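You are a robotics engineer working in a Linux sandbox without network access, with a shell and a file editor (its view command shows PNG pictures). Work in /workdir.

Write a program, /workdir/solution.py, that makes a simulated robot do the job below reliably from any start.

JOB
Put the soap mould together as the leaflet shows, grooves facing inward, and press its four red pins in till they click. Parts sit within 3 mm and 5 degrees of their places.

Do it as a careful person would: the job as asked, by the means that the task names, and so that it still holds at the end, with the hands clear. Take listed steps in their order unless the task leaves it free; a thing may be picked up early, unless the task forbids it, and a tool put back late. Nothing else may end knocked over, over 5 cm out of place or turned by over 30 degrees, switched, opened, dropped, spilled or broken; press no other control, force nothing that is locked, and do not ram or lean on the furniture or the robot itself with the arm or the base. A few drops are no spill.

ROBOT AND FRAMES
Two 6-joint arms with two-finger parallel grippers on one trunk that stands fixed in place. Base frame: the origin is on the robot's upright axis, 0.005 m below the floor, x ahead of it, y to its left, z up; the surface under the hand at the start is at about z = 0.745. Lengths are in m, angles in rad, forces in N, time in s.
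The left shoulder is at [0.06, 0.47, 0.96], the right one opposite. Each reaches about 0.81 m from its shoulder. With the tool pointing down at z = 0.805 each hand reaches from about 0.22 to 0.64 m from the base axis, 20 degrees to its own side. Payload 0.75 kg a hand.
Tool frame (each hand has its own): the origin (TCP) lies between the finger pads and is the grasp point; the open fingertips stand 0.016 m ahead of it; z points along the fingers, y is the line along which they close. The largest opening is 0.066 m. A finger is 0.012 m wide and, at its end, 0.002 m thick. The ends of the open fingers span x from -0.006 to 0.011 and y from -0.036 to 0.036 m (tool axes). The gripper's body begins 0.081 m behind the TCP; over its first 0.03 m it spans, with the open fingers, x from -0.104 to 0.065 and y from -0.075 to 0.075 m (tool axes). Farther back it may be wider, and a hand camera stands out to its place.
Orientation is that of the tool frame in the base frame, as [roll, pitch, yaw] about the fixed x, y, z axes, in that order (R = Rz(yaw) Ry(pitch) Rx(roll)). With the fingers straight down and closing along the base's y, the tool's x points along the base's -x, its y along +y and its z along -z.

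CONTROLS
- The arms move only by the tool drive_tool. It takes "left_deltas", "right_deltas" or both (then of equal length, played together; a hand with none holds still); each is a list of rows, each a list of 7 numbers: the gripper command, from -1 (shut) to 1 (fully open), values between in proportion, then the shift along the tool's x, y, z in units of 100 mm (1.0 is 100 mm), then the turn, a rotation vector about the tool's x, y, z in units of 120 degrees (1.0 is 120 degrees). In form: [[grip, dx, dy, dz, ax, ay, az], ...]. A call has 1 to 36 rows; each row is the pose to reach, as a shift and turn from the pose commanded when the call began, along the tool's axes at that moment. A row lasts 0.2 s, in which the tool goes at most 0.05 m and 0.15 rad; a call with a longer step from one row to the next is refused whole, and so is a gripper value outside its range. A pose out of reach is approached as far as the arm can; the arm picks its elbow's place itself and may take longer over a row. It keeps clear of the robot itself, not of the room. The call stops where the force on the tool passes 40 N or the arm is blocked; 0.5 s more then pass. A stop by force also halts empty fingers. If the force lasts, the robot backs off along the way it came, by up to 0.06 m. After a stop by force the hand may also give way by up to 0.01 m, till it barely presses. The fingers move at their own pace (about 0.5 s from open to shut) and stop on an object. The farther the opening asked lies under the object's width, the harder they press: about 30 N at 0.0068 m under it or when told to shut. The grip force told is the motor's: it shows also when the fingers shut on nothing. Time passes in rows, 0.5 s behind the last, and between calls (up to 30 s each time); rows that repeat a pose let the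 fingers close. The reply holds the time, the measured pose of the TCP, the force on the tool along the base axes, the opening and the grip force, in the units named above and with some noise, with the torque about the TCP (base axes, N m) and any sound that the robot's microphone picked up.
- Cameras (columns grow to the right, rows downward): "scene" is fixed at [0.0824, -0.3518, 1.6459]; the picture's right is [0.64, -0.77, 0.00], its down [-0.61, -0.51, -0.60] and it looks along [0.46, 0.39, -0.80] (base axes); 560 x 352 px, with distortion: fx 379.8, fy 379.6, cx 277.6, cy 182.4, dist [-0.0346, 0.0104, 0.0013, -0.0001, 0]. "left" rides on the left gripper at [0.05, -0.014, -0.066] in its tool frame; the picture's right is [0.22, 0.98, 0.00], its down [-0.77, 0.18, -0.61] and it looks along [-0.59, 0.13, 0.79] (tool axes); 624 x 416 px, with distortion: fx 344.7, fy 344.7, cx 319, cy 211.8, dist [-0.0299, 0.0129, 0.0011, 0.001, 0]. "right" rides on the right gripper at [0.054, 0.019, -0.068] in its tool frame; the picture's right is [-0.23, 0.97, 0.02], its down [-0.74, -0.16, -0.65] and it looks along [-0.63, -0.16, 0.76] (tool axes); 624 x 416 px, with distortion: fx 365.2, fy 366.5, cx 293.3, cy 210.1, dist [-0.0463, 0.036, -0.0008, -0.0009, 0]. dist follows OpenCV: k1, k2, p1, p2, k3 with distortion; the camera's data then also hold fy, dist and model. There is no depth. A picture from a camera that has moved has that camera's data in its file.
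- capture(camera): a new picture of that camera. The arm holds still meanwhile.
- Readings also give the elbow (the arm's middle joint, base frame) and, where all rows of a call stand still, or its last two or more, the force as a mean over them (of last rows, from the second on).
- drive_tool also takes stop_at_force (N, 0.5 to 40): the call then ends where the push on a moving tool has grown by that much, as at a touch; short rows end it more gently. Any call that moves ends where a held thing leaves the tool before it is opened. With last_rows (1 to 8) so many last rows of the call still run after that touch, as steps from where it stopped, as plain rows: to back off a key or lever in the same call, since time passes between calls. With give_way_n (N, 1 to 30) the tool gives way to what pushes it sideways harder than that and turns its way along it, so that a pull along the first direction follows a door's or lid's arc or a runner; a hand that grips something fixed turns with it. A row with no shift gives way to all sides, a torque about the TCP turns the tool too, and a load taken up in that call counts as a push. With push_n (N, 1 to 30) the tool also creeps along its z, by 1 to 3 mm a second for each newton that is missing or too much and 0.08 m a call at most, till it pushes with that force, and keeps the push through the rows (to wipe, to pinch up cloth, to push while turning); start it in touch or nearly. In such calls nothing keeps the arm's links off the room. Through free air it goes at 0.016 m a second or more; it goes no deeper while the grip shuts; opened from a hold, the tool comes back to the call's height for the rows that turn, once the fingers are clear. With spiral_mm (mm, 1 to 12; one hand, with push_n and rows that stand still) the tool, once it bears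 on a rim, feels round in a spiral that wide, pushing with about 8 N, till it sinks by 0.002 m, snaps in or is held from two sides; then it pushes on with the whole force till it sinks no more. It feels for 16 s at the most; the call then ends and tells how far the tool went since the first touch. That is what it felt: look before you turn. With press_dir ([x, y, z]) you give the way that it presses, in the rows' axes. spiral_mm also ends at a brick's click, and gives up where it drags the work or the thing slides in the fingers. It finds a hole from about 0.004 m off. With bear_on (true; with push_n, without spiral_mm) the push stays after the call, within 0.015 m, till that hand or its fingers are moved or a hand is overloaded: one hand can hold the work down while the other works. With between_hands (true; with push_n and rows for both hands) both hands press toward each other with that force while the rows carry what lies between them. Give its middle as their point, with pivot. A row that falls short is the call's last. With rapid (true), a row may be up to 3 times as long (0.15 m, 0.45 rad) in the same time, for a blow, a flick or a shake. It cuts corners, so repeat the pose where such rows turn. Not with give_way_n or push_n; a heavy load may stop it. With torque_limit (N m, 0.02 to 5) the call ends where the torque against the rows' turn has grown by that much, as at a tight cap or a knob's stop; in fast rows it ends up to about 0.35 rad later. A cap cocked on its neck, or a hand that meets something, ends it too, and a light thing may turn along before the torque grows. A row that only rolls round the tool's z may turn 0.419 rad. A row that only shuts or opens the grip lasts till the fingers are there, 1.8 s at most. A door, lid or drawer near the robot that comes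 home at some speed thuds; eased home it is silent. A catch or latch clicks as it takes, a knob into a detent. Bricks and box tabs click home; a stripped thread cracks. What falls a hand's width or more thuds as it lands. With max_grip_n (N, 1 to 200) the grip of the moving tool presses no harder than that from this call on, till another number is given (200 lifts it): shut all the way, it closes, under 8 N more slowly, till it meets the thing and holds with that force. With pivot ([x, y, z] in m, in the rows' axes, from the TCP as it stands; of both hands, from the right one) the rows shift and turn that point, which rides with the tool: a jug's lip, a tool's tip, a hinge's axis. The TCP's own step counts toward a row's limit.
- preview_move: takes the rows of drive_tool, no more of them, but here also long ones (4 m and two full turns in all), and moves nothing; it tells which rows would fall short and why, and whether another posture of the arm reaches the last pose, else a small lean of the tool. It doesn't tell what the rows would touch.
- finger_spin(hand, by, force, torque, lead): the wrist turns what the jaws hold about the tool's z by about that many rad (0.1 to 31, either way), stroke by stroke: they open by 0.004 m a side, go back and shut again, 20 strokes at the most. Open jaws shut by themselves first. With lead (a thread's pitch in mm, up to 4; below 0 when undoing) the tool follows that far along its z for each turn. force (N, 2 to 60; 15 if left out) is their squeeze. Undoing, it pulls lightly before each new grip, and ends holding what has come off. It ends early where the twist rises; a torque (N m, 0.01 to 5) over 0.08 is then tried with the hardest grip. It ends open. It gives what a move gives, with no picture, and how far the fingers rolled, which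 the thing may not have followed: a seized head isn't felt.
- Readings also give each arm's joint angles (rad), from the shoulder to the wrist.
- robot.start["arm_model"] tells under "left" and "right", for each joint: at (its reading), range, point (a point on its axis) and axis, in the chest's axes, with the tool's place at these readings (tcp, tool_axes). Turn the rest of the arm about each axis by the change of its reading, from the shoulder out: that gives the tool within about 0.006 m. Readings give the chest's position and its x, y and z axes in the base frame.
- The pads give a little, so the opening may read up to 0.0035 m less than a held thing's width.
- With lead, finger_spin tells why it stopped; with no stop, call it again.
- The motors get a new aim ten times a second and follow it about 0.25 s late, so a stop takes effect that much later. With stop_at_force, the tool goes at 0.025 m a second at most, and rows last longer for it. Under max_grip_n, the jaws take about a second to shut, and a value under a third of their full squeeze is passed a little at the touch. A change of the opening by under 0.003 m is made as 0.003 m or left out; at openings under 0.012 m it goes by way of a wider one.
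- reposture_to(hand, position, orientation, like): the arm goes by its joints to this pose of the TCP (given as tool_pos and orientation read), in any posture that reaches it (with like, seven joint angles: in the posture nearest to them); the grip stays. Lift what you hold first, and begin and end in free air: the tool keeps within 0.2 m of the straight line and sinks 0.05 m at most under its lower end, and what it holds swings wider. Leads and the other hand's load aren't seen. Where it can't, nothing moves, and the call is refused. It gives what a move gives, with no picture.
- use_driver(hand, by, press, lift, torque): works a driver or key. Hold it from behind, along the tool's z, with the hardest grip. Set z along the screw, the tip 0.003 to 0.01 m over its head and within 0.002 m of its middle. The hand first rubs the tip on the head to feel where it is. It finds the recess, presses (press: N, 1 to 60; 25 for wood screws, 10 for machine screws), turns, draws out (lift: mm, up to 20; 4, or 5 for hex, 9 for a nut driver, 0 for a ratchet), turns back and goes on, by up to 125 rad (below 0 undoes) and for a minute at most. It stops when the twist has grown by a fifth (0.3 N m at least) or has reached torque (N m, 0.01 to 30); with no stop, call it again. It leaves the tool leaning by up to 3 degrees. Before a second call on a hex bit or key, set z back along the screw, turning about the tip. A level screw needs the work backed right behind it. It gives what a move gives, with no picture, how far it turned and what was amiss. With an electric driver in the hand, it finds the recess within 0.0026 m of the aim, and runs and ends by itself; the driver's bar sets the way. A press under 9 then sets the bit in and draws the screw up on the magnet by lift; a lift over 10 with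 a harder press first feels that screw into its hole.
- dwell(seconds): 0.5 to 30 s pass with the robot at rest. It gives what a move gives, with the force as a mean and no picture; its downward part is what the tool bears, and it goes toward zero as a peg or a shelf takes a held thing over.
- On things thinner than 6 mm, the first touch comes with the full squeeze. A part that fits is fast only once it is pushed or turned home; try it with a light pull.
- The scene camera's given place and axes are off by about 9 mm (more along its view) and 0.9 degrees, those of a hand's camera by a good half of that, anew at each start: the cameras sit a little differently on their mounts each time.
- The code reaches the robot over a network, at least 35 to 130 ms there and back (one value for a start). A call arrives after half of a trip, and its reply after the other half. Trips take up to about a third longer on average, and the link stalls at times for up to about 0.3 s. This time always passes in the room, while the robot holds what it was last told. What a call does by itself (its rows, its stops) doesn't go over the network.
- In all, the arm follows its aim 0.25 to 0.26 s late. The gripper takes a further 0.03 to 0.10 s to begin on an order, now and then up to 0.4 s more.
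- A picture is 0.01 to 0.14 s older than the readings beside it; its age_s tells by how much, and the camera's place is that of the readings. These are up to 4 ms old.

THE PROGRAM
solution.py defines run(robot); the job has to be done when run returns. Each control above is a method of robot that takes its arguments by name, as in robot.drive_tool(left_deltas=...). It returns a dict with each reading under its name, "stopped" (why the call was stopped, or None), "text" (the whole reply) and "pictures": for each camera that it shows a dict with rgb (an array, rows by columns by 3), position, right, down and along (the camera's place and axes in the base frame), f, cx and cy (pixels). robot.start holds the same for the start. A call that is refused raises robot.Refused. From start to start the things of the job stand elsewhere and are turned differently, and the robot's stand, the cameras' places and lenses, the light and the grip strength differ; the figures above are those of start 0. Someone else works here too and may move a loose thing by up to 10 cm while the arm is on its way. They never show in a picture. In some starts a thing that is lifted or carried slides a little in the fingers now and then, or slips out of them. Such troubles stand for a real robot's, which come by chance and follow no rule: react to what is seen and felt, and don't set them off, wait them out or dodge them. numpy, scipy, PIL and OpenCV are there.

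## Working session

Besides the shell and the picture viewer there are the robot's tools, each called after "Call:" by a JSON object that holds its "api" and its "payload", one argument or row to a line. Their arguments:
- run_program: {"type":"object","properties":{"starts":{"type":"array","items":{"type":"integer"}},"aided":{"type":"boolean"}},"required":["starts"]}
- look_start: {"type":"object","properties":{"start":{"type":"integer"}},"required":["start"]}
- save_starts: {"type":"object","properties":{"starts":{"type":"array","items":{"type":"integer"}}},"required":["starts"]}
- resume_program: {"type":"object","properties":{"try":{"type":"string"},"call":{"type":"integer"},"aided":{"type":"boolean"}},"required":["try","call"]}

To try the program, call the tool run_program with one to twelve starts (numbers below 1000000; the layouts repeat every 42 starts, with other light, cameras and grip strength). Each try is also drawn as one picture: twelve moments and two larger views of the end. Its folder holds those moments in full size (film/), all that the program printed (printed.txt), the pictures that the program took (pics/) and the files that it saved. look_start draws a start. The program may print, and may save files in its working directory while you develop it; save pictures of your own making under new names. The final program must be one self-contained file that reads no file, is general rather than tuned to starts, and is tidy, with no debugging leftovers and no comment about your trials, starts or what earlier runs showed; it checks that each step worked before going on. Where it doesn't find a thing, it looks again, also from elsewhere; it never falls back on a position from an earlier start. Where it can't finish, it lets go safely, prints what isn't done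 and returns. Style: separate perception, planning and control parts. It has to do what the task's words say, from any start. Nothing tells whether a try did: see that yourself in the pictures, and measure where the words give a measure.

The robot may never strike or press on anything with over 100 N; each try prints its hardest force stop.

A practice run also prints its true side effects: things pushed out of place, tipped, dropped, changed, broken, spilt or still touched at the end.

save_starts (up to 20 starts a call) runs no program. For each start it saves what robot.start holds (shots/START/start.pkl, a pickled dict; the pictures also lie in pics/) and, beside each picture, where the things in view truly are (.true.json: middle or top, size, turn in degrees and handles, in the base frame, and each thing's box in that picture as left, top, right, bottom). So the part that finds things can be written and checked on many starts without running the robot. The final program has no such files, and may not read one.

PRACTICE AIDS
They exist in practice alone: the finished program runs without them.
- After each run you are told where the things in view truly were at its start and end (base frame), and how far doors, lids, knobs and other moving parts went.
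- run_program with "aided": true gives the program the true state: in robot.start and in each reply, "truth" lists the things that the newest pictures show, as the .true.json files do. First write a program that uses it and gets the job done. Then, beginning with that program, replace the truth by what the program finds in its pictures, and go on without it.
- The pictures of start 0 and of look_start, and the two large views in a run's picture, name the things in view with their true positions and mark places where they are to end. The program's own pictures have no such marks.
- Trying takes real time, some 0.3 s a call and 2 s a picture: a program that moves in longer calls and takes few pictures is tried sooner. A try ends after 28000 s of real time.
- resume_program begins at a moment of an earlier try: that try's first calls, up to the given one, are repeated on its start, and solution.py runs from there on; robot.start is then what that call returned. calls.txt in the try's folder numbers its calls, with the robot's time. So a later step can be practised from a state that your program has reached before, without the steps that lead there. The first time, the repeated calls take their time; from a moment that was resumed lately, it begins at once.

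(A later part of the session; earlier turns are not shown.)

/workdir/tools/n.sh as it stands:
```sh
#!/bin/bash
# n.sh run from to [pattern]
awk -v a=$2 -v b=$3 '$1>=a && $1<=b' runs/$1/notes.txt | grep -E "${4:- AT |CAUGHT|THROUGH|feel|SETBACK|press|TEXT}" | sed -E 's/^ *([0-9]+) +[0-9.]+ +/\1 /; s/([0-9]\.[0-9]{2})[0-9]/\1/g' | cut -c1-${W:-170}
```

```bash
cd /workdir; W=130 tools/n.sh 043_start239 962 1235 'ROUTE|SETBACK|CAUGHT|THROUGH| AT | grip|watcher|costs|TEXT' | head -70
```

```text
962 costs [2.8]
962 ROUTE 2.8 short divider pick R x42 z24 t27u at [409.0 -341.3]
969 grip 1.80 3.06 26.20
970 costs [1.1]
970 ROUTE 1.1 short divider fit R 0
971 watcher 0.67 0.88 [31.9 -151.6 113.5]
974 AT 37.63 [-52.2 -4.8 37.6 -51.6 -2.5 38.1] push -0.00 
978 AT 37.63 [-2.0 3.0 31.2 -1.2 1.3 24.2] push -6.86 
984 AT 37.63 [-3.5 -0.5 10.7 -2.7 -0.5 7.6] push -3.81 
994 AT 37.63 [-1.0 -0.0 0.5 -0.2 0.1 -5.2] push -2.45 
997 AT 37.63 [-1.3 -2.1 1.4 -0.8 -0.8 -2.9] push -3.29 
1005 AT 37.63 [0.5 0.0 -0.7 1.6 1.9 -11.7] push -0.75 
1008 AT 37.63 [1.0 -0.1 -0.0 3.4 2.3 -23.4] push -0.27 
1008 CAUGHT short divider 0 36.90 [1.0 0.0] [1.0 0.0]
1017 AT 37.63 [1.7 1.2 30.4 2.0 0.3 24.5] push -0.38 
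1024 AT 37.63 [-0.8 3.9 14.3 -0.6 1.3 8.4] push -0.00 
1030 AT 37.63 [0.7 3.7 3.2 0.8 -0.3 -4.3] push -1.50 
1042 AT 37.63 [0.9 1.0 0.1 1.7 -3.6 -13.3] push -2.36 
1042 CAUGHT short divider 0 36.90 [1.0 0.0] [1.0 1.0]
1050 AT 37.63 [2.2 2.1 36.6 2.4 2.4 30.6] push -0.15 
1058 AT 37.63 [0.8 -0.7 19.5 1.1 0.4 11.2] push -4.87 
1071 AT 37.63 [-1.0 -2.4 5.1 -0.9 -1.2 -0.3] push -6.98 
1071 CAUGHT short divider 0 36.90 [0.0 1.0] [1.0 1.0]
1077 AT 37.63 [-2.1 -1.7 20.4 -2.0 -3.1 16.2] push -0.36 
1082 AT 37.63 [-0.9 -2.4 6.4 -0.8 -1.1 9.1] push -5.67 
1095 AT 37.63 [0.4 1.9 5.1 0.5 2.5 -2.2] push -0.14 
1102 AT 37.63 [0.4 0.9 -0.2 1.0 -0.7 -13.7] push -1.52 
1102 CAUGHT short divider 0 36.90 [1.0 0.0] [1.0 0.0]
1110 AT 37.63 [0.9 -5.1 18.9 1.2 -4.2 11.2] push -2.81 
1117 AT 37.63 [2.1 1.1 26.6 2.2 3.1 20.5] push 0.35 
1133 AT 37.63 [0.0 -0.2 1.2 0.1 -1.2 -3.1] push -5.72 
1140 AT 37.63 [1.0 0.4 0.2 1.6 -1.5 -13.1] push -2.07 
1140 CAUGHT short divider 0 36.90 [1.0 0.0] [1.0 0.0]
1143 SETBACK the right arm cannot reach that far
1148 costs [15.0 2.4 3.1 0.9]
1148 ROUTE 2.4 short divider fit R 2
1149 watcher 1.09 0.61 [-101.4 -217.2 178.2]
1152 AT 37.63 [-1.9 2.4 30.0 -1.7 2.6 30.4] push -6.83 BLIND
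1156 AT 37.63 [0.5 -0.2 29.8 0.8 -1.2 24.9] push 0.74 BLIND
1156 SETBACK the short divider cannot be made out in the right hand
1161 costs [20.2 4.8]
1161 SETBACK there is no way to put in a short divider
1165 costs [24.0 3.7]
1165 SETBACK there is no way to put in a short divider
1169 costs [30.3 4.7]
1169 SETBACK there is no way to put in a short divider
1173 costs [39.4 4.1]
1173 SETBACK there is no way to put in a short divider
1188 watcher 2.41 0.52 [-180.2 -84.6 216.6]
1191 costs [5.2 5.8]
1191 ROUTE 5.2 short divider pick R x14 z24 t-35u at [436.5 -79.5]
1201 grip 0.00 3.06 19.80
1202 SETBACK the right hand missed the short divider
1233 costs [4.0]
1233 ROUTE 4.0 short divider pick R x42 z24 t27u at [589.9 -408.7]
```

```bash
cd /workdir; ls; wc -l src/*; df -h . | tail -1; ls runs | tail -30
```

```text
dev
pics
runs
shots
solution.py
src
src_029
src_035
src_036
src_038b
src_039
start0
tmp
tools
   118 src/a_geometry.py
   135 src/b_robot.py
   377 src/c_parts.py
   313 src/d_vision.py
   438 src/e_finding.py
   218 src/f_tracking.py
   182 src/g_planning.py
   573 src/h_routes.py
   236 src/i_driver.py
   445 src/j_skills.py
   196 src/k_job.py
  3231 total
/dev/vda        252G   43G   39G  53% /
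039_start176
039_start179
039_start182
039_start185
040_start154
041_start154
042_start210
042_start211
042_start213
042_start214
042_start216
042_start217
042_start219
042_start220
042_start222
042_start223
042_start225
042_start226
043_start228
043_start229
043_start231
043_start232
043_start233
043_start235
043_start237
043_start239
043_start254
043_start257
043_start260
043_start263
```

```bash
cd /workdir; cat src/h_routes.py
```

```text
# ==================================================================================================
# Planning: grasps, and the route of a part from the table to its seat
# ==================================================================================================

HOVER = 0.06  # how far over a grasp or a seat the straight moves begin
STAND_OFF = 0.006  # how far from a part a push begins
HAND_OVER_COST, PUT_DOWN_COST = 4.0, 4.5
LEANS = np.array([0, 4, 7, 10, 13]) * DEG  # a long wall let go at such a lean settles upright
SHAFT_HOLDS = 32, 22  # where a pin may be taken by its shaft, in mm from its point
FINGER_LEVELS = np.array([16, 12, 8, 4, 0, -5, -10, -16, -23, -32, -42, -52]) * MM


@dataclass
class Grasps:
    """Ways to hold a part: the TCP's poses in the part's frame, the widths gripped, and costs."""
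    poses: np.ndarray
    widths: np.ndarray
    costs: np.ndarray

    def __getitem__(self, index):
        return Grasps(self.poses[index], self.widths[index], self.costs[index])


def bar_grasps(part):
    """Grasps over any long edge or face of a wall or divider, tilted along its length."""
    size_x, size_y, size_z = part.size
    places = span({"long wall": 0.098, "short wall": 0.07}.get(part.kind, size_x / 2 - 0.014), 0.014)
    tilts = -41, -35, -27, -15, 0, 15, 27, 35, 41
    across = grid(places, tilts, (0, 180), [0], (0.021, 0.014), [size_y], [size_z])
    below = grid(span(0.04, 0.04), (-50, -25, 0, 25, 50), (0, 180), [180], [0.015], [size_y], [size_z])
    flat = grid(span(1, 0.5) * places[0], (-20, 0, 20), (0, 180), (-90, 90), [min(size_y, 0.011)],
                [size_z], [size_y])
    place, tilt, flip, roll, depth, width, height = np.vstack([across, below, flat]).T
    poses = (shift(place, 0, size_z / 2) @ turn("x", roll * DEG) @ shift(z=height / 2 - depth)
             @ turn("y", np.pi + tilt * DEG) @ turn("z", flip * DEG) @ shift(z=-FINGERTIP))
    costs = (place / (0.055 if "wall" in part.kind else 0.06)) ** 2 + (tilt / 50) ** 2 + 0.7 * (depth < 0.02)
    if part.kind == "long wall":  # held near an end, it may swing down by its own weight
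        costs += (np.maximum(np.abs(place) - np.where(depth < 0.02, 0.056, 0.07), 0) / 0.01) ** 2
    return Grasps(poses, width, costs)


def pin_grasps(part):
    """Grasps on the head, which serve to set the pin, and on the shaft, which serve to pass it on."""
    heights = np.array([HEAD_MIDDLE, *SHAFT_HOLDS]) * MM * part.scale
    height, tilt, flip, roll = grid(heights, (0, 25, 40, 48, 54, 60, 72, 85, 100, 115, 130), (0, 180),
                                    (0, 90, 180, 270)).T
    head = height == heights[0]
    poses = (shift(z=height) @ turn("z", roll * DEG) @ turn("y", np.pi + tilt * DEG) @ turn("z", flip * DEG)
             @ shift(z=np.where(head, 0.005, 0.0035) - FINGERTIP))
    end_on = poses[:, 2, :3] @ unit(np.array([0.05, 0, -0.075])) > 0.98  # to the hand's own camera
    return Grasps(poses, 2 * np.where(head, HEAD_RADIUS, PIN_RADIUS) * MM * part.scale, ~head + 0.6 * end_on)


def grasps_of(part):
    return pin_grasps(part) if part.kind == "pin" else bar_grasps(part)


def usable_grasps(arm, part):
    grasps = grasps_of(part)
    return grasps[arm.clears(part, grasps.poses)]


def grasp_of(arm):
    """The grasp by which an arm holds its load."""
    return Grasps(inverse(arm.hold)[None], np.array([arm.opening + 0.002]), np.zeros(1))


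def shortage(value, enough, least):
    """A cost that grows to 1 as a value falls from enough to the least that will do."""
    return np.where(value < least, np.inf, (np.maximum(enough - value, 0) / (enough - least)) ** 2)


def reach_costs(arm, tools, margin):
    """Costs of the postures for these tool poses and for hovering over them."""
    costs = [shortage(joint_margin(arm.solve(shift(z=z) @ tools)), 0.35, margin) for z in (0, HOVER + 0.03)]
    return 1.5 * np.maximum(*costs)


def stretch_costs(arm, tools):
    """Costs of fine work at these tool poses: the straighter the arm, the less sure its moves."""
    return 28 * shortage(arm.solve(shift(z=0.03) @ tools)[..., 2], 1.1, 0.33)


def body_costs(bench, arm, tools, least, ignore=()):
    """Costs of coming near the things with the hand's body, or near where the robot guards its own."""
    joints, hand, body = arm.solve(tools), arm.hand_balls(0.02), slice(2 * len(FINGER_BALLS), None)
    centres, radii = arm.balls(joints)
    to_things = bench.clearance(centres[:, body], radii[body], ignore)
    to_platform = box_distance(apply(arm.reported(joints), hand[:, :3]), *PLATFORM) - hand[:, 3]
    return shortage(np.minimum(to_things, to_platform.min(1) + 0.006), 0.022, least)


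def lowest_tip(tools, openings):
    """The height of the lowest corner of the fingertips."""
    _, half_width, _, thickness = FINGER[0]
    up = tools[..., 2, :]
    return (up[..., 3] + FINGERTIP * up[..., 2] - half_width * np.abs(up[..., 0])
            - (openings / 2 + thickness) * np.abs(up[..., 1]))


def finger_room(bench, tools, openings, ignore, levels=FINGER_LEVELS):
    """How far the fingers stay from the things near them as they come straight down to these poses."""
    edges = finger_points(0, levels)
    skin, room = np.concatenate([edges, edges * [0.3, 1, 1]], 1).reshape(-1, 3), np.empty(len(tools))
    outward = np.outer(np.repeat([0.5, -0.5], len(skin) // 2), [0, 1, 0])
    for some in batches(len(tools), 100):
        points = apply(tools[some], skin + openings[some, None, None] * outward)
        points = np.concatenate([points + [0, 0, z] for z in (0, 0.008, 0.02, 0.035)], 1)
        room[some] = bench.clearance(points, 0, ignore, table=False)
    return room


def pick_variants(part):
    """The poses, from where a part rests, into which the closing fingers may turn it; and their costs."""
    if part.kind == "pin":
        swivels, leans = np.vstack([grid([0], sorted(span(42, 7), key=abs)),
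                                    grid((-20, 20, -35, 35), (0, -12, 12))]).T * DEG
        pivot = inverse(part.pose) @ shift(*apply(part.pose, [0, 0, np.mean(SHAFT_HOLDS) * MM]))
        rolls = turn("z", np.arctan2(part.pose[2, 1], part.pose[2, 0]) + leans)
        return pivot @ turn("z", swivels) @ inverse(pivot) @ rolls, 4 * np.abs(leans) + 15 * np.abs(swivels)
    leans = np.array([0, -8, 8, -15, 15, -22, 22] if "wall" in part.kind else [0, -4, 4, -8, 8]) * DEG
    pivot = shift(z=part.size[2] / 2) @ shift(*0.008 * part.pose[2, :3])
    return pivot @ turn("x", leans) @ inverse(pivot), 2 * (leans != 0) + (leans / (8 * DEG)) ** 2


def pick_openings(bench, part, tools, widths):
    """For each grasp, the opening that best clears the part and its neighbours, and a cost."""
    margins, costs = np.array([0.007, 0.005, 0.0035, 0.0025]), []
    if part.kind == "pin":  # only its shaft swivels surely
        skew = np.abs(tools[:, :3, 1] @ part.pose[:3, 2])
        barred, widths, give = (skew > 0.1) & (widths > 0.01), widths + 0.026 * skew, 0.003
    else:
        barred, widths, give = False, widths + 0.012 * np.abs(tools[:, 2, 1]), 0.009
    lying = part.pose[2, 2] < 0.9  # so perhaps beside what doesn't give way
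    caution = (16 if lying else 6) * (1 + bench.setbacks / 2)
    for margin in margins:
        tips = finger_room(bench, tools, widths + 2 * margin, [part], FINGER_LEVELS[:1])
        flanks = finger_room(bench, tools, widths + 2 * margin, [part])
        costs.append(3 * shortage(margin, 0.007, 0.002) + 4 * shortage(tips, 0.006, 0)
                     + caution * shortage(flanks, 0.004, -give))
    return widths + 2 * margins[np.argmin(costs, 0)], np.where(barred, np.inf, np.min(costs, 0))


def pick_costs(bench, arm, part, grasps):
    """Costs (variants x grasps) of picking a part up; a variant is tried only where it may be better."""
    variants, extras = pick_variants(part)
    table = np.full((len(variants), len(grasps.poses)), np.inf)
    for k, (variant, extra) in enumerate(zip(variants, extras)):
        tools = part.pose @ variant @ grasps.poses
        costs = extra + reach_costs(arm, tools, 0.1) + shortage(-np.abs(tools[:, 2, 1]), -0.1, -0.75)
        costs += 3 * shortage(lowest_tip(tools, grasps.widths + 0.008) - bench.table, 0.001, -0.0045)
        if (left := costs < table.min(0)).any():
            costs[left] += body_costs(bench, arm, tools[left], 0.005)
        if (left := costs < table.min(0)).any():
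            table[k, left] = costs[left] + pick_openings(bench, part, tools[left], grasps.widths[left])[1]
    return table


def seat_variants(part):
    """The poses, from its seat, in which a part may be let go; and their costs."""
    if part.kind == "long wall":
        edge = shift(y=part.size[1] / 2)
        off_liner = shift(y=-(0.1 + LINER[2] * np.tan(LEANS)) * MM)
        return off_liner @ edge @ turn("x", -LEANS) @ inverse(edge), (LEANS > 0) + (LEANS / (8 * DEG)) ** 2
    steps = {"short wall": 1, "pin": 24}.get(part.kind, 2)
    return turn("z", np.arange(steps) * 2 * np.pi / steps), np.zeros(steps)


def place_costs(bench, arm, part, index, grasps, margin=0.1):
    """Costs (variants x grasps) of setting a part into a seat."""
    variants, extra = seat_variants(part)
    gone = [part] + [stray for stray in bench.strays if stray.kind == part.kind]
    proud = shift(z=0.006 * (part.kind == "pin"))
    tools = ((proud @ bench.seat_pose(part.kind, index) @ variants)[:, None] @ grasps.poses).reshape(-1, 4, 4)
    costs = np.where(tools[:, 2, 2] < -0.35, np.repeat(extra, len(grasps.poses)) + 1 + tools[:, 2, 2], np.inf)
    if (left := np.isfinite(costs)).any():
        costs[left] += reach_costs(arm, tools[left], margin) + stretch_costs(arm, tools[left])
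    if (left := np.isfinite(costs)).any():
        costs[left] += body_costs(bench, arm, tools[left], 0.06 * margin, gone)
    if (left := np.isfinite(costs)).any():
        openings = np.tile(grasps.widths, len(variants))[left] + 0.012
        costs[left] += shortage(finger_room(bench, tools[left], openings, gone), 0.008, 0.035 * margin)
    return costs.reshape(len(variants), -1)


def plan_press(bench, pin):
    """The arm, and its pose, with the edge of its shut fingertips on a pin's head."""
    azimuth, tilt, flip = grid(np.arange(0, 360, 15), np.arange(8, 62, 4), (0, 180)).T * DEG
    tools = (shift(*pin.top) @ turn("z", azimuth) @ turn("y", np.pi - tilt)
             @ shift(-FINGER[0, 1], 0, -FINGERTIP) @ turn("z", flip))
    home = shift(z=-bench.misses(pin)[0, 2]) @ tools
    costs = np.array([reach_costs(arm, tools, 0.08) + body_costs(bench, arm, home, 0.004, [pin])
                      + 2 * tilt ** 2 + bench.whim(len(tools)) for arm in bench.arms])
    if not np.isfinite(costs.min()):
        raise Setback("no hand reaches the pin's head")
    hand, k = np.unravel_index(costs.argmin(), costs.shape)
    return bench.arms[hand], tools[k]


def touching_poses(bench, part, spot, way, opening):
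    """Poses in which a finger touches a part at a spot, or with its flank near it; openings and costs."""
    azimuth, tilt, roll = grid(np.arange(0, 360, 15), np.arange(5, 56, 7), np.arange(0, 360, 20)).T * DEG
    tools = turn("z", azimuth) @ turn("y", np.pi - tilt) @ turn("z", roll)
    corners = apply(tools, finger_points(opening, FINGER_LEVELS[:1])[0])
    tools[:, :3, 3] = spot - corners[range(len(tools)), (corners @ way).argmax(1)]
    tools = tools[np.max([joint_margin(arm.solve(tools)) for arm in bench.arms], 0) > 0]
    edges = finger_points(opening, np.arange(FINGERTIP, -0.04, -0.003)).reshape(-1, 3)
    skin = apply(tools, np.r_[edges, edges * [0.3, 1, 1]]) - spot
    ahead, thickness = skin @ way, np.abs(way @ part.pose[:3, :3]) @ part.size
    aside = skin - ahead[..., None] * way
    facing = (part.distance(spot + 0.004 * way + aside) < 0.001) & (ahead < thickness + 2 * STAND_OFF)
    depths = facing * (ahead + 0.06 * length(aside))
    wedging = (depths / (length(aside) + 0.001)).max(1)
    costs = 6 * shortage(-wedging, 0, -0.7) + depths.max(1) / 0.004 + 2 * (1 + tools[:, 2, 2])
    return shift(*np.outer(-way, (facing * ahead).max(1))) @ tools, np.full(len(tools), opening), costs


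def plan_push(bench, part, spots, step):
    """The arm, its pose and its opening to push a part by a step at the first spot that suits; or None."""
    options = [touching_poses(bench, part, spot, unit(step), opening)
               for spot in spots for opening in (0, 0.045)]
    tools, openings, costs = map(np.concatenate, zip(*options))
    costs += np.repeat(np.arange(len(options)) // 2, [len(option[0]) for option in options]) ** 2 / 20
    lowest = lowest_tip(tools, openings) - bench.base.pose[2, 3] - BOARD[2] * MM
    costs += 0.8 * (openings > 0) + shortage(lowest, 0.005, -0.008)
    costs += np.abs(lowest) / 0.015  # lest the part tip over
    for way in (step, -STAND_OFF * unit(step)):
        tools, openings, costs = (each[np.isfinite(costs)] for each in (tools, openings, costs))
        costs += shortage(finger_room(bench, shift(*way) @ tools, openings, [part]), 0.006, 0.002)
    costs = np.array([costs + reach_costs(arm, tools, 0.06) + 0.2 * stretch_costs(arm, tools)
                      + body_costs(bench, arm, tools, 0.006) + bench.whim(len(tools)) for arm in bench.arms])
    if not np.isfinite(costs).any():
        return None
    hand, k = np.unravel_index(costs.argmin(), costs.shape)
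    note(" push plan", costs.min(), hand, openings[k], part.pose[:3, :3].T @ tools[k, :3, 2], part.pose[:3, :3].T @ tools[k, :3, 1], apply(inverse(part.pose) @ tools[k], [0, openings[k] / 2, FINGERTIP]) / MM)  #DBG
    return bench.arms[hand], tools[k], openings[k]


def helpful_pushes(bench, wall):
    """Pushes that may make a short wall drop home: their merit, part, spots, way and length."""
    mates = [part for part in bench.mould if part.kind == "long wall"]
    proper, actual = bench.crossings(wall.kind, wall.seat, (LAP, "long wall"))
    along, across, sunk = apply(inverse(wall.pose), actual).T / wall.scale / MM
    sides, lodged = np.sign(along), sunk < 3
    overhangs, misses = CORNER_Y - np.abs(along), bench.misses(wall) / MM
    splays = ((actual - proper) * unit(proper - proper.mean(0))).sum(1) / MM
    note(" STUCK", "overhang", overhangs, "across", across, "sunk", sunk, "splay", splays)  #DBG
    for k, (mate, side) in enumerate(zip(mates, sides)):
        if lodged.any():
            room = overhangs[k] + splays[k] + LINER_PLAY + NOTCH_PLAY
            end = [[side * wall.shape.high[0] / MM, 0, 18 + sunk[k] * 0.8]]
            yield min(side * (sides * overhangs)[lodged].mean(), room), wall, end, [-side, 0, 0], room
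        if lodged[k]:
            room, end = splays[k] + LINER_PLAY, np.sign(apply(inverse(mate.pose), actual[k])[0])
            spots = grid(end * np.array([85, 55, 20, -20, 127]), [-WALL_THICKNESS / 2], (12, 34))
            yield min(-overhangs[k], room), mate, spots, [0, 1, 0], room
        on_liner, inward = 2 < LAP - sunk[k] < 7, misses[int(side > 0), 1]
        if not lodged.any() and LAP - sunk[k] > 2:
            yield -0.5 * on_liner, wall, [[side * 62, 0, WALL_HEIGHT]], [0, 0, -1], 3
< truncated lines 260-308 >
...=-back), balls[..., :3]), balls[0, :, 3]

    poses, taker = meeting_poses(bench, part), bench.other(giver)
    coming = [hands(taker, taken, back) for back in np.linspace(0, HOVER, 4)]
    waiting, radii = hands(giver, given, 0)
    gaps = np.min([[gap_between((centres, radii), balls) for centres in waiting] for balls in coming], 0)
    taking = meeting_costs(bench, taker, taken, poses)
    best = np.array([(giving + taking).min(1) for giving in meeting_costs(bench, giver, given, poses)])
    return HAND_OVER_COST + 2 * shortage(gaps, 0.03, 0.008) + 0.3 * best


def plan_meeting(bench, giver, grasp):
    """The pose at which the giver is to hold its load out for the other hand to take it by a grasp."""
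    taker, poses = bench.other(giver), meeting_poses(bench, giver.load)
    held = grasp_of(giver)
    costs = meeting_costs(bench, giver, held, poses)[0] + meeting_costs(bench, taker, grasp[None], poses)[0]
    giving, taking = giver.solve(poses @ held.poses), taker.solve(poses @ grasp.poses)
    costs += 0.15 * (travel(giver.joints, giving) + travel(taker.joints, taking)) + 0.5 * (1 - poses[:, 2, 2])
    for k in np.argsort(costs)[:np.isfinite(costs).sum()]:
        balls = giver.balls(giving[k]), taker.balls(taking[k], grasp.widths + 0.014)
        free = min(bench.clearance(*giver.balls(giving[k], loaded=True)), bench.clearance(*balls[1]))
        if gap_between(*balls) > 0.004 and free > ELBOW_ROOM:
            return poses[k]
    raise Setback("the hands find no place to meet")


def resting_places(bench, part):
    """Poses in which a part may be put down on a free part of the table, and their costs."""
    x, y, yaw = grid(np.arange(0.26, 0.68, 0.05), np.arange(-0.42, 0.6, 0.06), np.arange(0, 360, 30)).T
    poses, balls = shift(x, y, bench.table) @ turn("z", yaw * DEG), part.balls()
    if part.kind == "pin":
        poses = poses @ shift(z=PIN_RADIUS * MM) @ turn("y", PIN_SLOPE - np.pi / 2)
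    gaps = bench.clearance(apply(poses, balls[:, :3]), balls[:, 3], table=False)
    insets = bench.insets(part, poses)
    costs = 3 * shortage(gaps, 0.08, 0.025) + 3 * shortage(insets, 0.1, 0.04) + bench.whim(len(poses))
    best = np.argsort(costs)[:400]
    return poses[best], costs[best] + PUT_DOWN_COST


def table_costs(bench, arm, tools, widths):
    """Costs of holding a part by these tool poses while it rests on a free part of the table."""
    costs = 3 * shortage(lowest_tip(tools, widths + 0.008) - bench.table, 0.001, -0.003)
    costs += shortage(-tools[..., 2, 2], 0.7, 0.4)
    left = np.isfinite(costs)
    costs[left] += reach_costs(arm, tools[left], 0.1)
    return costs


def plan_put_down(bench, arm, poses, costs):
    """The cost and the tool's pose for putting its load down at the best of some resting places."""
    part, rolls = arm.load, np.arange(0, 360, 15 if arm.load.kind == "pin" else 90) * DEG
    if part.kind == "pin":
        variants, extra = turn("z", rolls), 0
    else:
        heights = np.abs(turn("x", rolls)[:, 2, :3]) @ part.size / 2
        variants = shift(z=heights) @ turn("x", rolls) @ shift(z=-heights[0])
        extra = 30 * (rolls != 0) + 60 * ("divider" in part.kind)
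    tools = poses[:, None] @ variants @ inverse(arm.hold)
    costs = costs[:, None] + extra + table_costs(bench, arm, tools, arm.opening)
    if (left := np.isfinite(costs)).any():
        costs[left] += body_costs(bench, arm, tools[left], 0.005)
    return costs.min(), tools.reshape(-1, 4, 4)[costs.argmin()]


def plan_lay_aside(bench, arm):
    """The tool's pose for putting down a load that is not wanted now."""
    cost, tool = plan_put_down(bench, arm, *resting_places(bench, arm.load))
    if not np.isfinite(cost):
        raise Setback(f"there is no room to put the {arm.load.kind} down")
    return tool


@dataclass
class Step:
    """The next thing to do with a part, and the cost of its whole route to a seat."""
    cost: float
    target: object  # a grasp, a pose of the tool or the index of a seat
    action: str
    arm: Arm
    part: Part


class Router:
    """Plans by which hands, grasps and halts on the table the parts of one kind go to their seats."""

    def __init__(self, bench, kind):
        self.bench, self.sample = bench, Part(kind, np.eye(4), bench.base.scale)
        self.grasps = {arm: usable_grasps(arm, self.sample) for arm in bench.arms}
        self.passes = {arm: hand_over_costs(bench, self.sample, arm, own, self.grasps[bench.other(arm)])
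                       for arm, own in self.grasps.items()}

    def onward(self, index, places, handling):
        """The costs of going on to a seat: from each hand's grasps, and from each resting place."""
        bench, held, own = self.bench, {}, {}
        for arm, grasps in self.grasps.items():
            own[arm] = grasps.costs + 2 * bench.whim(len(grasps.costs))
            held[arm] = own[arm] + place_costs(bench, arm, self.sample, index, grasps).min(0)
        for arm in bench.arms * 3:
            resting = places + np.min([(handling[each] + held[each]).min(1) for each in bench.arms], 0)
            passed = (self.passes[arm] + held[bench.other(arm)]).min(1)
            halted = np.inf if "divider" in self.sample.kind else (handling[arm] + resting[:, None]).min(0)
            held[arm] = np.minimum(held[arm], own[arm] + np.minimum(passed, halted))
        return held, resting

    def steps_in_hand(self, arm, index, held, poses, resting):
        bench, part, other = self.bench, arm.load, self.bench.other(arm)
        passed = hand_over_costs(bench, part, arm, grasp_of(arm), self.grasps[other])[0] + held[other]
        fitted = place_costs(bench, arm, part, index, grasp_of(arm), 0.03).min()
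        taken = self.grasps[other][passed.argmin()]
        return [Step(fitted + 2 * arm.failures ** 2, index, "fit", arm, part),
                Step(passed.min() + arm.failures ** 2, taken, "hand over", arm, part),
                Step(*plan_put_down(bench, arm, poses, resting), "put down", arm, part)]

    def next_step(self, seats):
        """Shares the parts out among the open seats, and gives the step to begin with."""
        bench, kind, table = self.bench, self.sample.kind, []
        poses, places = resting_places(bench, self.sample)
        handling = {arm: np.array([table_costs(bench, arm, pose @ own.poses, own.widths) for pose in poses])
                    for arm, own in self.grasps.items()}
        onward = [self.onward(index, places, handling) for index in seats]
        for arm in [arm for arm in bench.arms if arm.load]:
            table.append([self.steps_in_hand(arm, index, held, poses, resting)
                          for index, (held, resting) in zip(seats, onward)])
        for part in [part for part in bench.loose if part.kind == kind]:
            picks = {arm: pick_costs(bench, arm, part, grasps).min(0) for arm, grasps in self.grasps.items()}
            totals = [{arm: picks[arm] + held[arm] for arm in picks} for held, _ in onward]
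            table.append([[Step(costs.min(), self.grasps[arm][costs.argmin()], "pick", arm, part)
                           for arm, costs in total.items()] for total in totals])
        table = [[min(steps, key=lambda step: step.cost) for steps in row] for row in table]
        costs = np.reshape([[min(step.cost, 999) for step in row] for row in table], (-1, len(seats)))
        note(" costs", costs)  #DBG
        weights = np.c_[[1.0 if row[0].action == "pick" else 1.3 for row in table]]
        options = [(table[j][k], k) for j, k in zip(*linear_sum_assignment(weights * costs))
                   if costs[j, k] < 999]
        step = min(options, key=lambda option: self.rank(*option))[0] if options else None
        if not step or step.action == "pick" and any(arm.load for arm in bench.arms):
            raise Setback(f"there is no way to put in a {kind}")
        return step

    def rank(self, step, order):
        """What is in a hand goes first, then what lies in the way; of long parts, the far one first."""
        far_first = order * ("long" in step.part.kind)
        return step.action == "pick", step.part not in self.bench.strays, far_first, step.cost


# ==================================================================================================
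# Planning: making room, by clearing the base, drawing it nearer or sliding the block off a pin
# ==================================================================================================

DRAW_COST, SLIDE_COST = 3.0, 3.0
LEEWAY = 0.038  # how far either may end from where it stood
FRICTION_RADIUS = 0.15  # the distance from the base's middle at which the table's friction acts


def plan_clearing(bench, kind):
    """If other parts bar the seats of a kind: the arm, the one to take away first, and the grasp."""
    barring, steps = bench.covers(kind), []
    barring += [part for part in bench.strays if (kind, part.kind) == ("long wall", "short wall")]
    if not barring:
        return None
    if kind == "long wall" and not bench.covers("short wall") and not lacking(bench, kind):
        for part, arm in itertools.product(barring, bench.arms):
            grasps = usable_grasps(arm, part)
            costs = pick_costs(bench, arm, part, grasps).min(0) + grasps.costs
            steps.append(Step(costs.min(), grasps[costs.argmin()], "pick", arm, part))
    step = min(steps, key=lambda step: step.cost, default=None)
    if not step or not np.isfinite(step.cost):
        raise Setback(f"a {kind} is missing from under other parts")
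    return step.arm, step.part, step.target


def far_side_cost(bench):
    wall = Part("long wall", np.eye(4), bench.base.scale)
    usable = [(arm, usable_grasps(arm, wall)) for arm in bench.arms]
    return min((place_costs(bench, arm, wall, 0, own) + own.costs).min() for arm, own in usable)


def drawn(base, hook, distance):
    """The base's pose after a point on it has been drawn some way toward the robot."""
    lever = np.array([-hook[1], hook[0]]) / FRICTION_RADIUS
    slide = np.linalg.solve(np.eye(2) + np.outer(lever, lever), [0, -distance])
    return base.pose @ shift(*slide) @ turn("z", lever @ slide / FRICTION_RADIUS)


def plan_hook(bench, arm, hook):
    """The tool's pose, and its cost, with the shut fingertips on the board just behind the liner."""
    azimuth, tilt, roll = grid(np.arange(-90, 91, 15), np.arange(15, 60, 5), np.arange(0, 360, 15)).T * DEG
    tools = turn("z", azimuth) @ turn("y", np.pi - tilt) @ turn("z", roll) @ shift(z=-FINGERTIP)
    tools = shift(*apply(bench.base.pose, hook + [0, 0.014, 0])) @ shift(z=-lowest_tip(tools, 0)) @ tools
    costs = reach_costs(arm, tools, 0.1) + body_costs(bench, arm, tools, 0.008)
    costs += 8 * (tools[:, :3, 2] @ bench.base.pose[:3, 1]) ** 2
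    return tools[costs.argmin()], costs.min()


def plan_draw(bench):
    """The arm, its pose, the point on the liner's far edge and the distance to draw it; or None."""
    base, pose = bench.base, bench.base.pose
    best, least = None, far_side_cost(bench)
    gaps = np.array([part.gap_to(base) for part in bench.loose])
    note("far side", least)  #DBG
    for along in span(0.09, 0.03) if least > DRAW_COST else ():
        hook = np.array([along, LINER[1] / 2 * MM, BOARD[2] * MM]) * base.scale
        plans = [(*plan_hook(bench, arm, hook), arm) for arm in bench.arms]
        tool, strain, arm = min(plans, key=lambda plan: plan[1])
        for distance in np.arange(0.012, 0.06, 0.007):
            base.pose = drawn(base, hook, distance)
            stray = offset(base.pose, bench.homes["base"].pose)
            if length(stray[:2]) < LEEWAY and abs(stray[5]) < 20 * DEG:
                crowding = np.minimum(gaps, 0.012) - [part.gap_to(base) for part in bench.loose]
                cost = DRAW_COST + 0.2 * strain + far_side_cost(bench)
                cost += (crowding.max(initial=0) / 0.008) ** 2
                if cost < least:
                    best, least = (arm, tool, hook, distance), cost
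            base.pose = pose
    note("draw", least, *((best[0].side, best[1][:3, 2], best[2] / MM, best[3] / MM) if best else ()))  #DBG
    return best


def easiest_pick(bench, part):
    return min(pick_costs(bench, arm, part, usable_grasps(arm, part)).min() for arm in bench.arms)


def block_slides(bench, block):
    """The motions along the table that the block has room for, those that leave the pins freest first."""
    home = bench.homes.setdefault("block", Part("block", block.pose, block.scale))
    x, y, yaw = grid(span(0.04, 0.005), span(0.04, 0.005), span(0.16, 0.08)).T[:, None] * np.c_[0:1:4j]
    motions = shift(x, y) @ shift(*block.middle) @ turn("z", yaw) @ shift(*-block.middle)
    poses, costs = motions[-1] @ block.pose, 2 * np.hypot(x[-1], y[-1])
    free = bench.insets(block, poses) > min(*bench.insets(block, block.pose[None]), 0.03)
    free &= length(apply(motions[-1], block.middle) - home.middle) < LEEWAY
    free &= np.abs(np.sin(yaw_of(poses) - yaw_of(home.pose))) < 0.3
    for part in bench.resting:
        if part is not block and part.gap_to(block) < 0.09:
            balls = part.balls()
            gaps = np.array([block.distance(apply(inverse(stage) @ part.pose, balls[:, :3])) - balls[:, 3]
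                             for stage in motions])
            free &= gaps.min((0, 2)) > min(gaps[0].min(), 0.007) - 0.001
            if part.kind == "pin":
                costs += shortage(gaps[-1], 0.065, -0.02).sum(1)
    return motions[-1, free][np.argsort(costs[free])]


def plan_slide(bench):
    """If the block makes a pin hard to take: the arm, the block, a grasp and the motion to slide it by."""
    block = next((part for part in bench.loose if part.kind == "block"), None)
    near = [part for part in bench.loose if block and part.kind == "pin" and part.gap_to(block) < 0.05]
    before = np.minimum([easiest_pick(bench, pin) for pin in near], 99)
    if not (before > SLIDE_COST - 2 * bench.setbacks).any():
        return None
    grasps, pose = grasps_of(block), block.pose
    picks = [pick_costs(bench, arm, block, grasps)[0] + grasps.costs for arm in bench.arms]
    for motion in block_slides(bench, block)[:40]:
        tools = motion @ pose @ grasps.poses
        costs = np.add(picks, [body_costs(bench, arm, tools, 0.008) for arm in bench.arms])
        costs += shortage(finger_room(bench, tools, grasps.widths + 0.008, [block]), 0.008, 0.002)
        if np.isfinite(costs.min()):
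            block.pose = motion @ pose
            gain = sum(before - np.minimum([easiest_pick(bench, pin) for pin in near], 99))
            block.pose = pose
            note(" block slide", before, gain, (apply(motion, block.middle) - block.middle) / MM)  #DBG
            if gain > 1 / (1 + bench.setbacks):
                hand, k = np.unravel_index(costs.argmin(), costs.shape)
                return bench.arms[hand], block, grasps[k], motion
            if before.max() < 99:
                break
    return None
```

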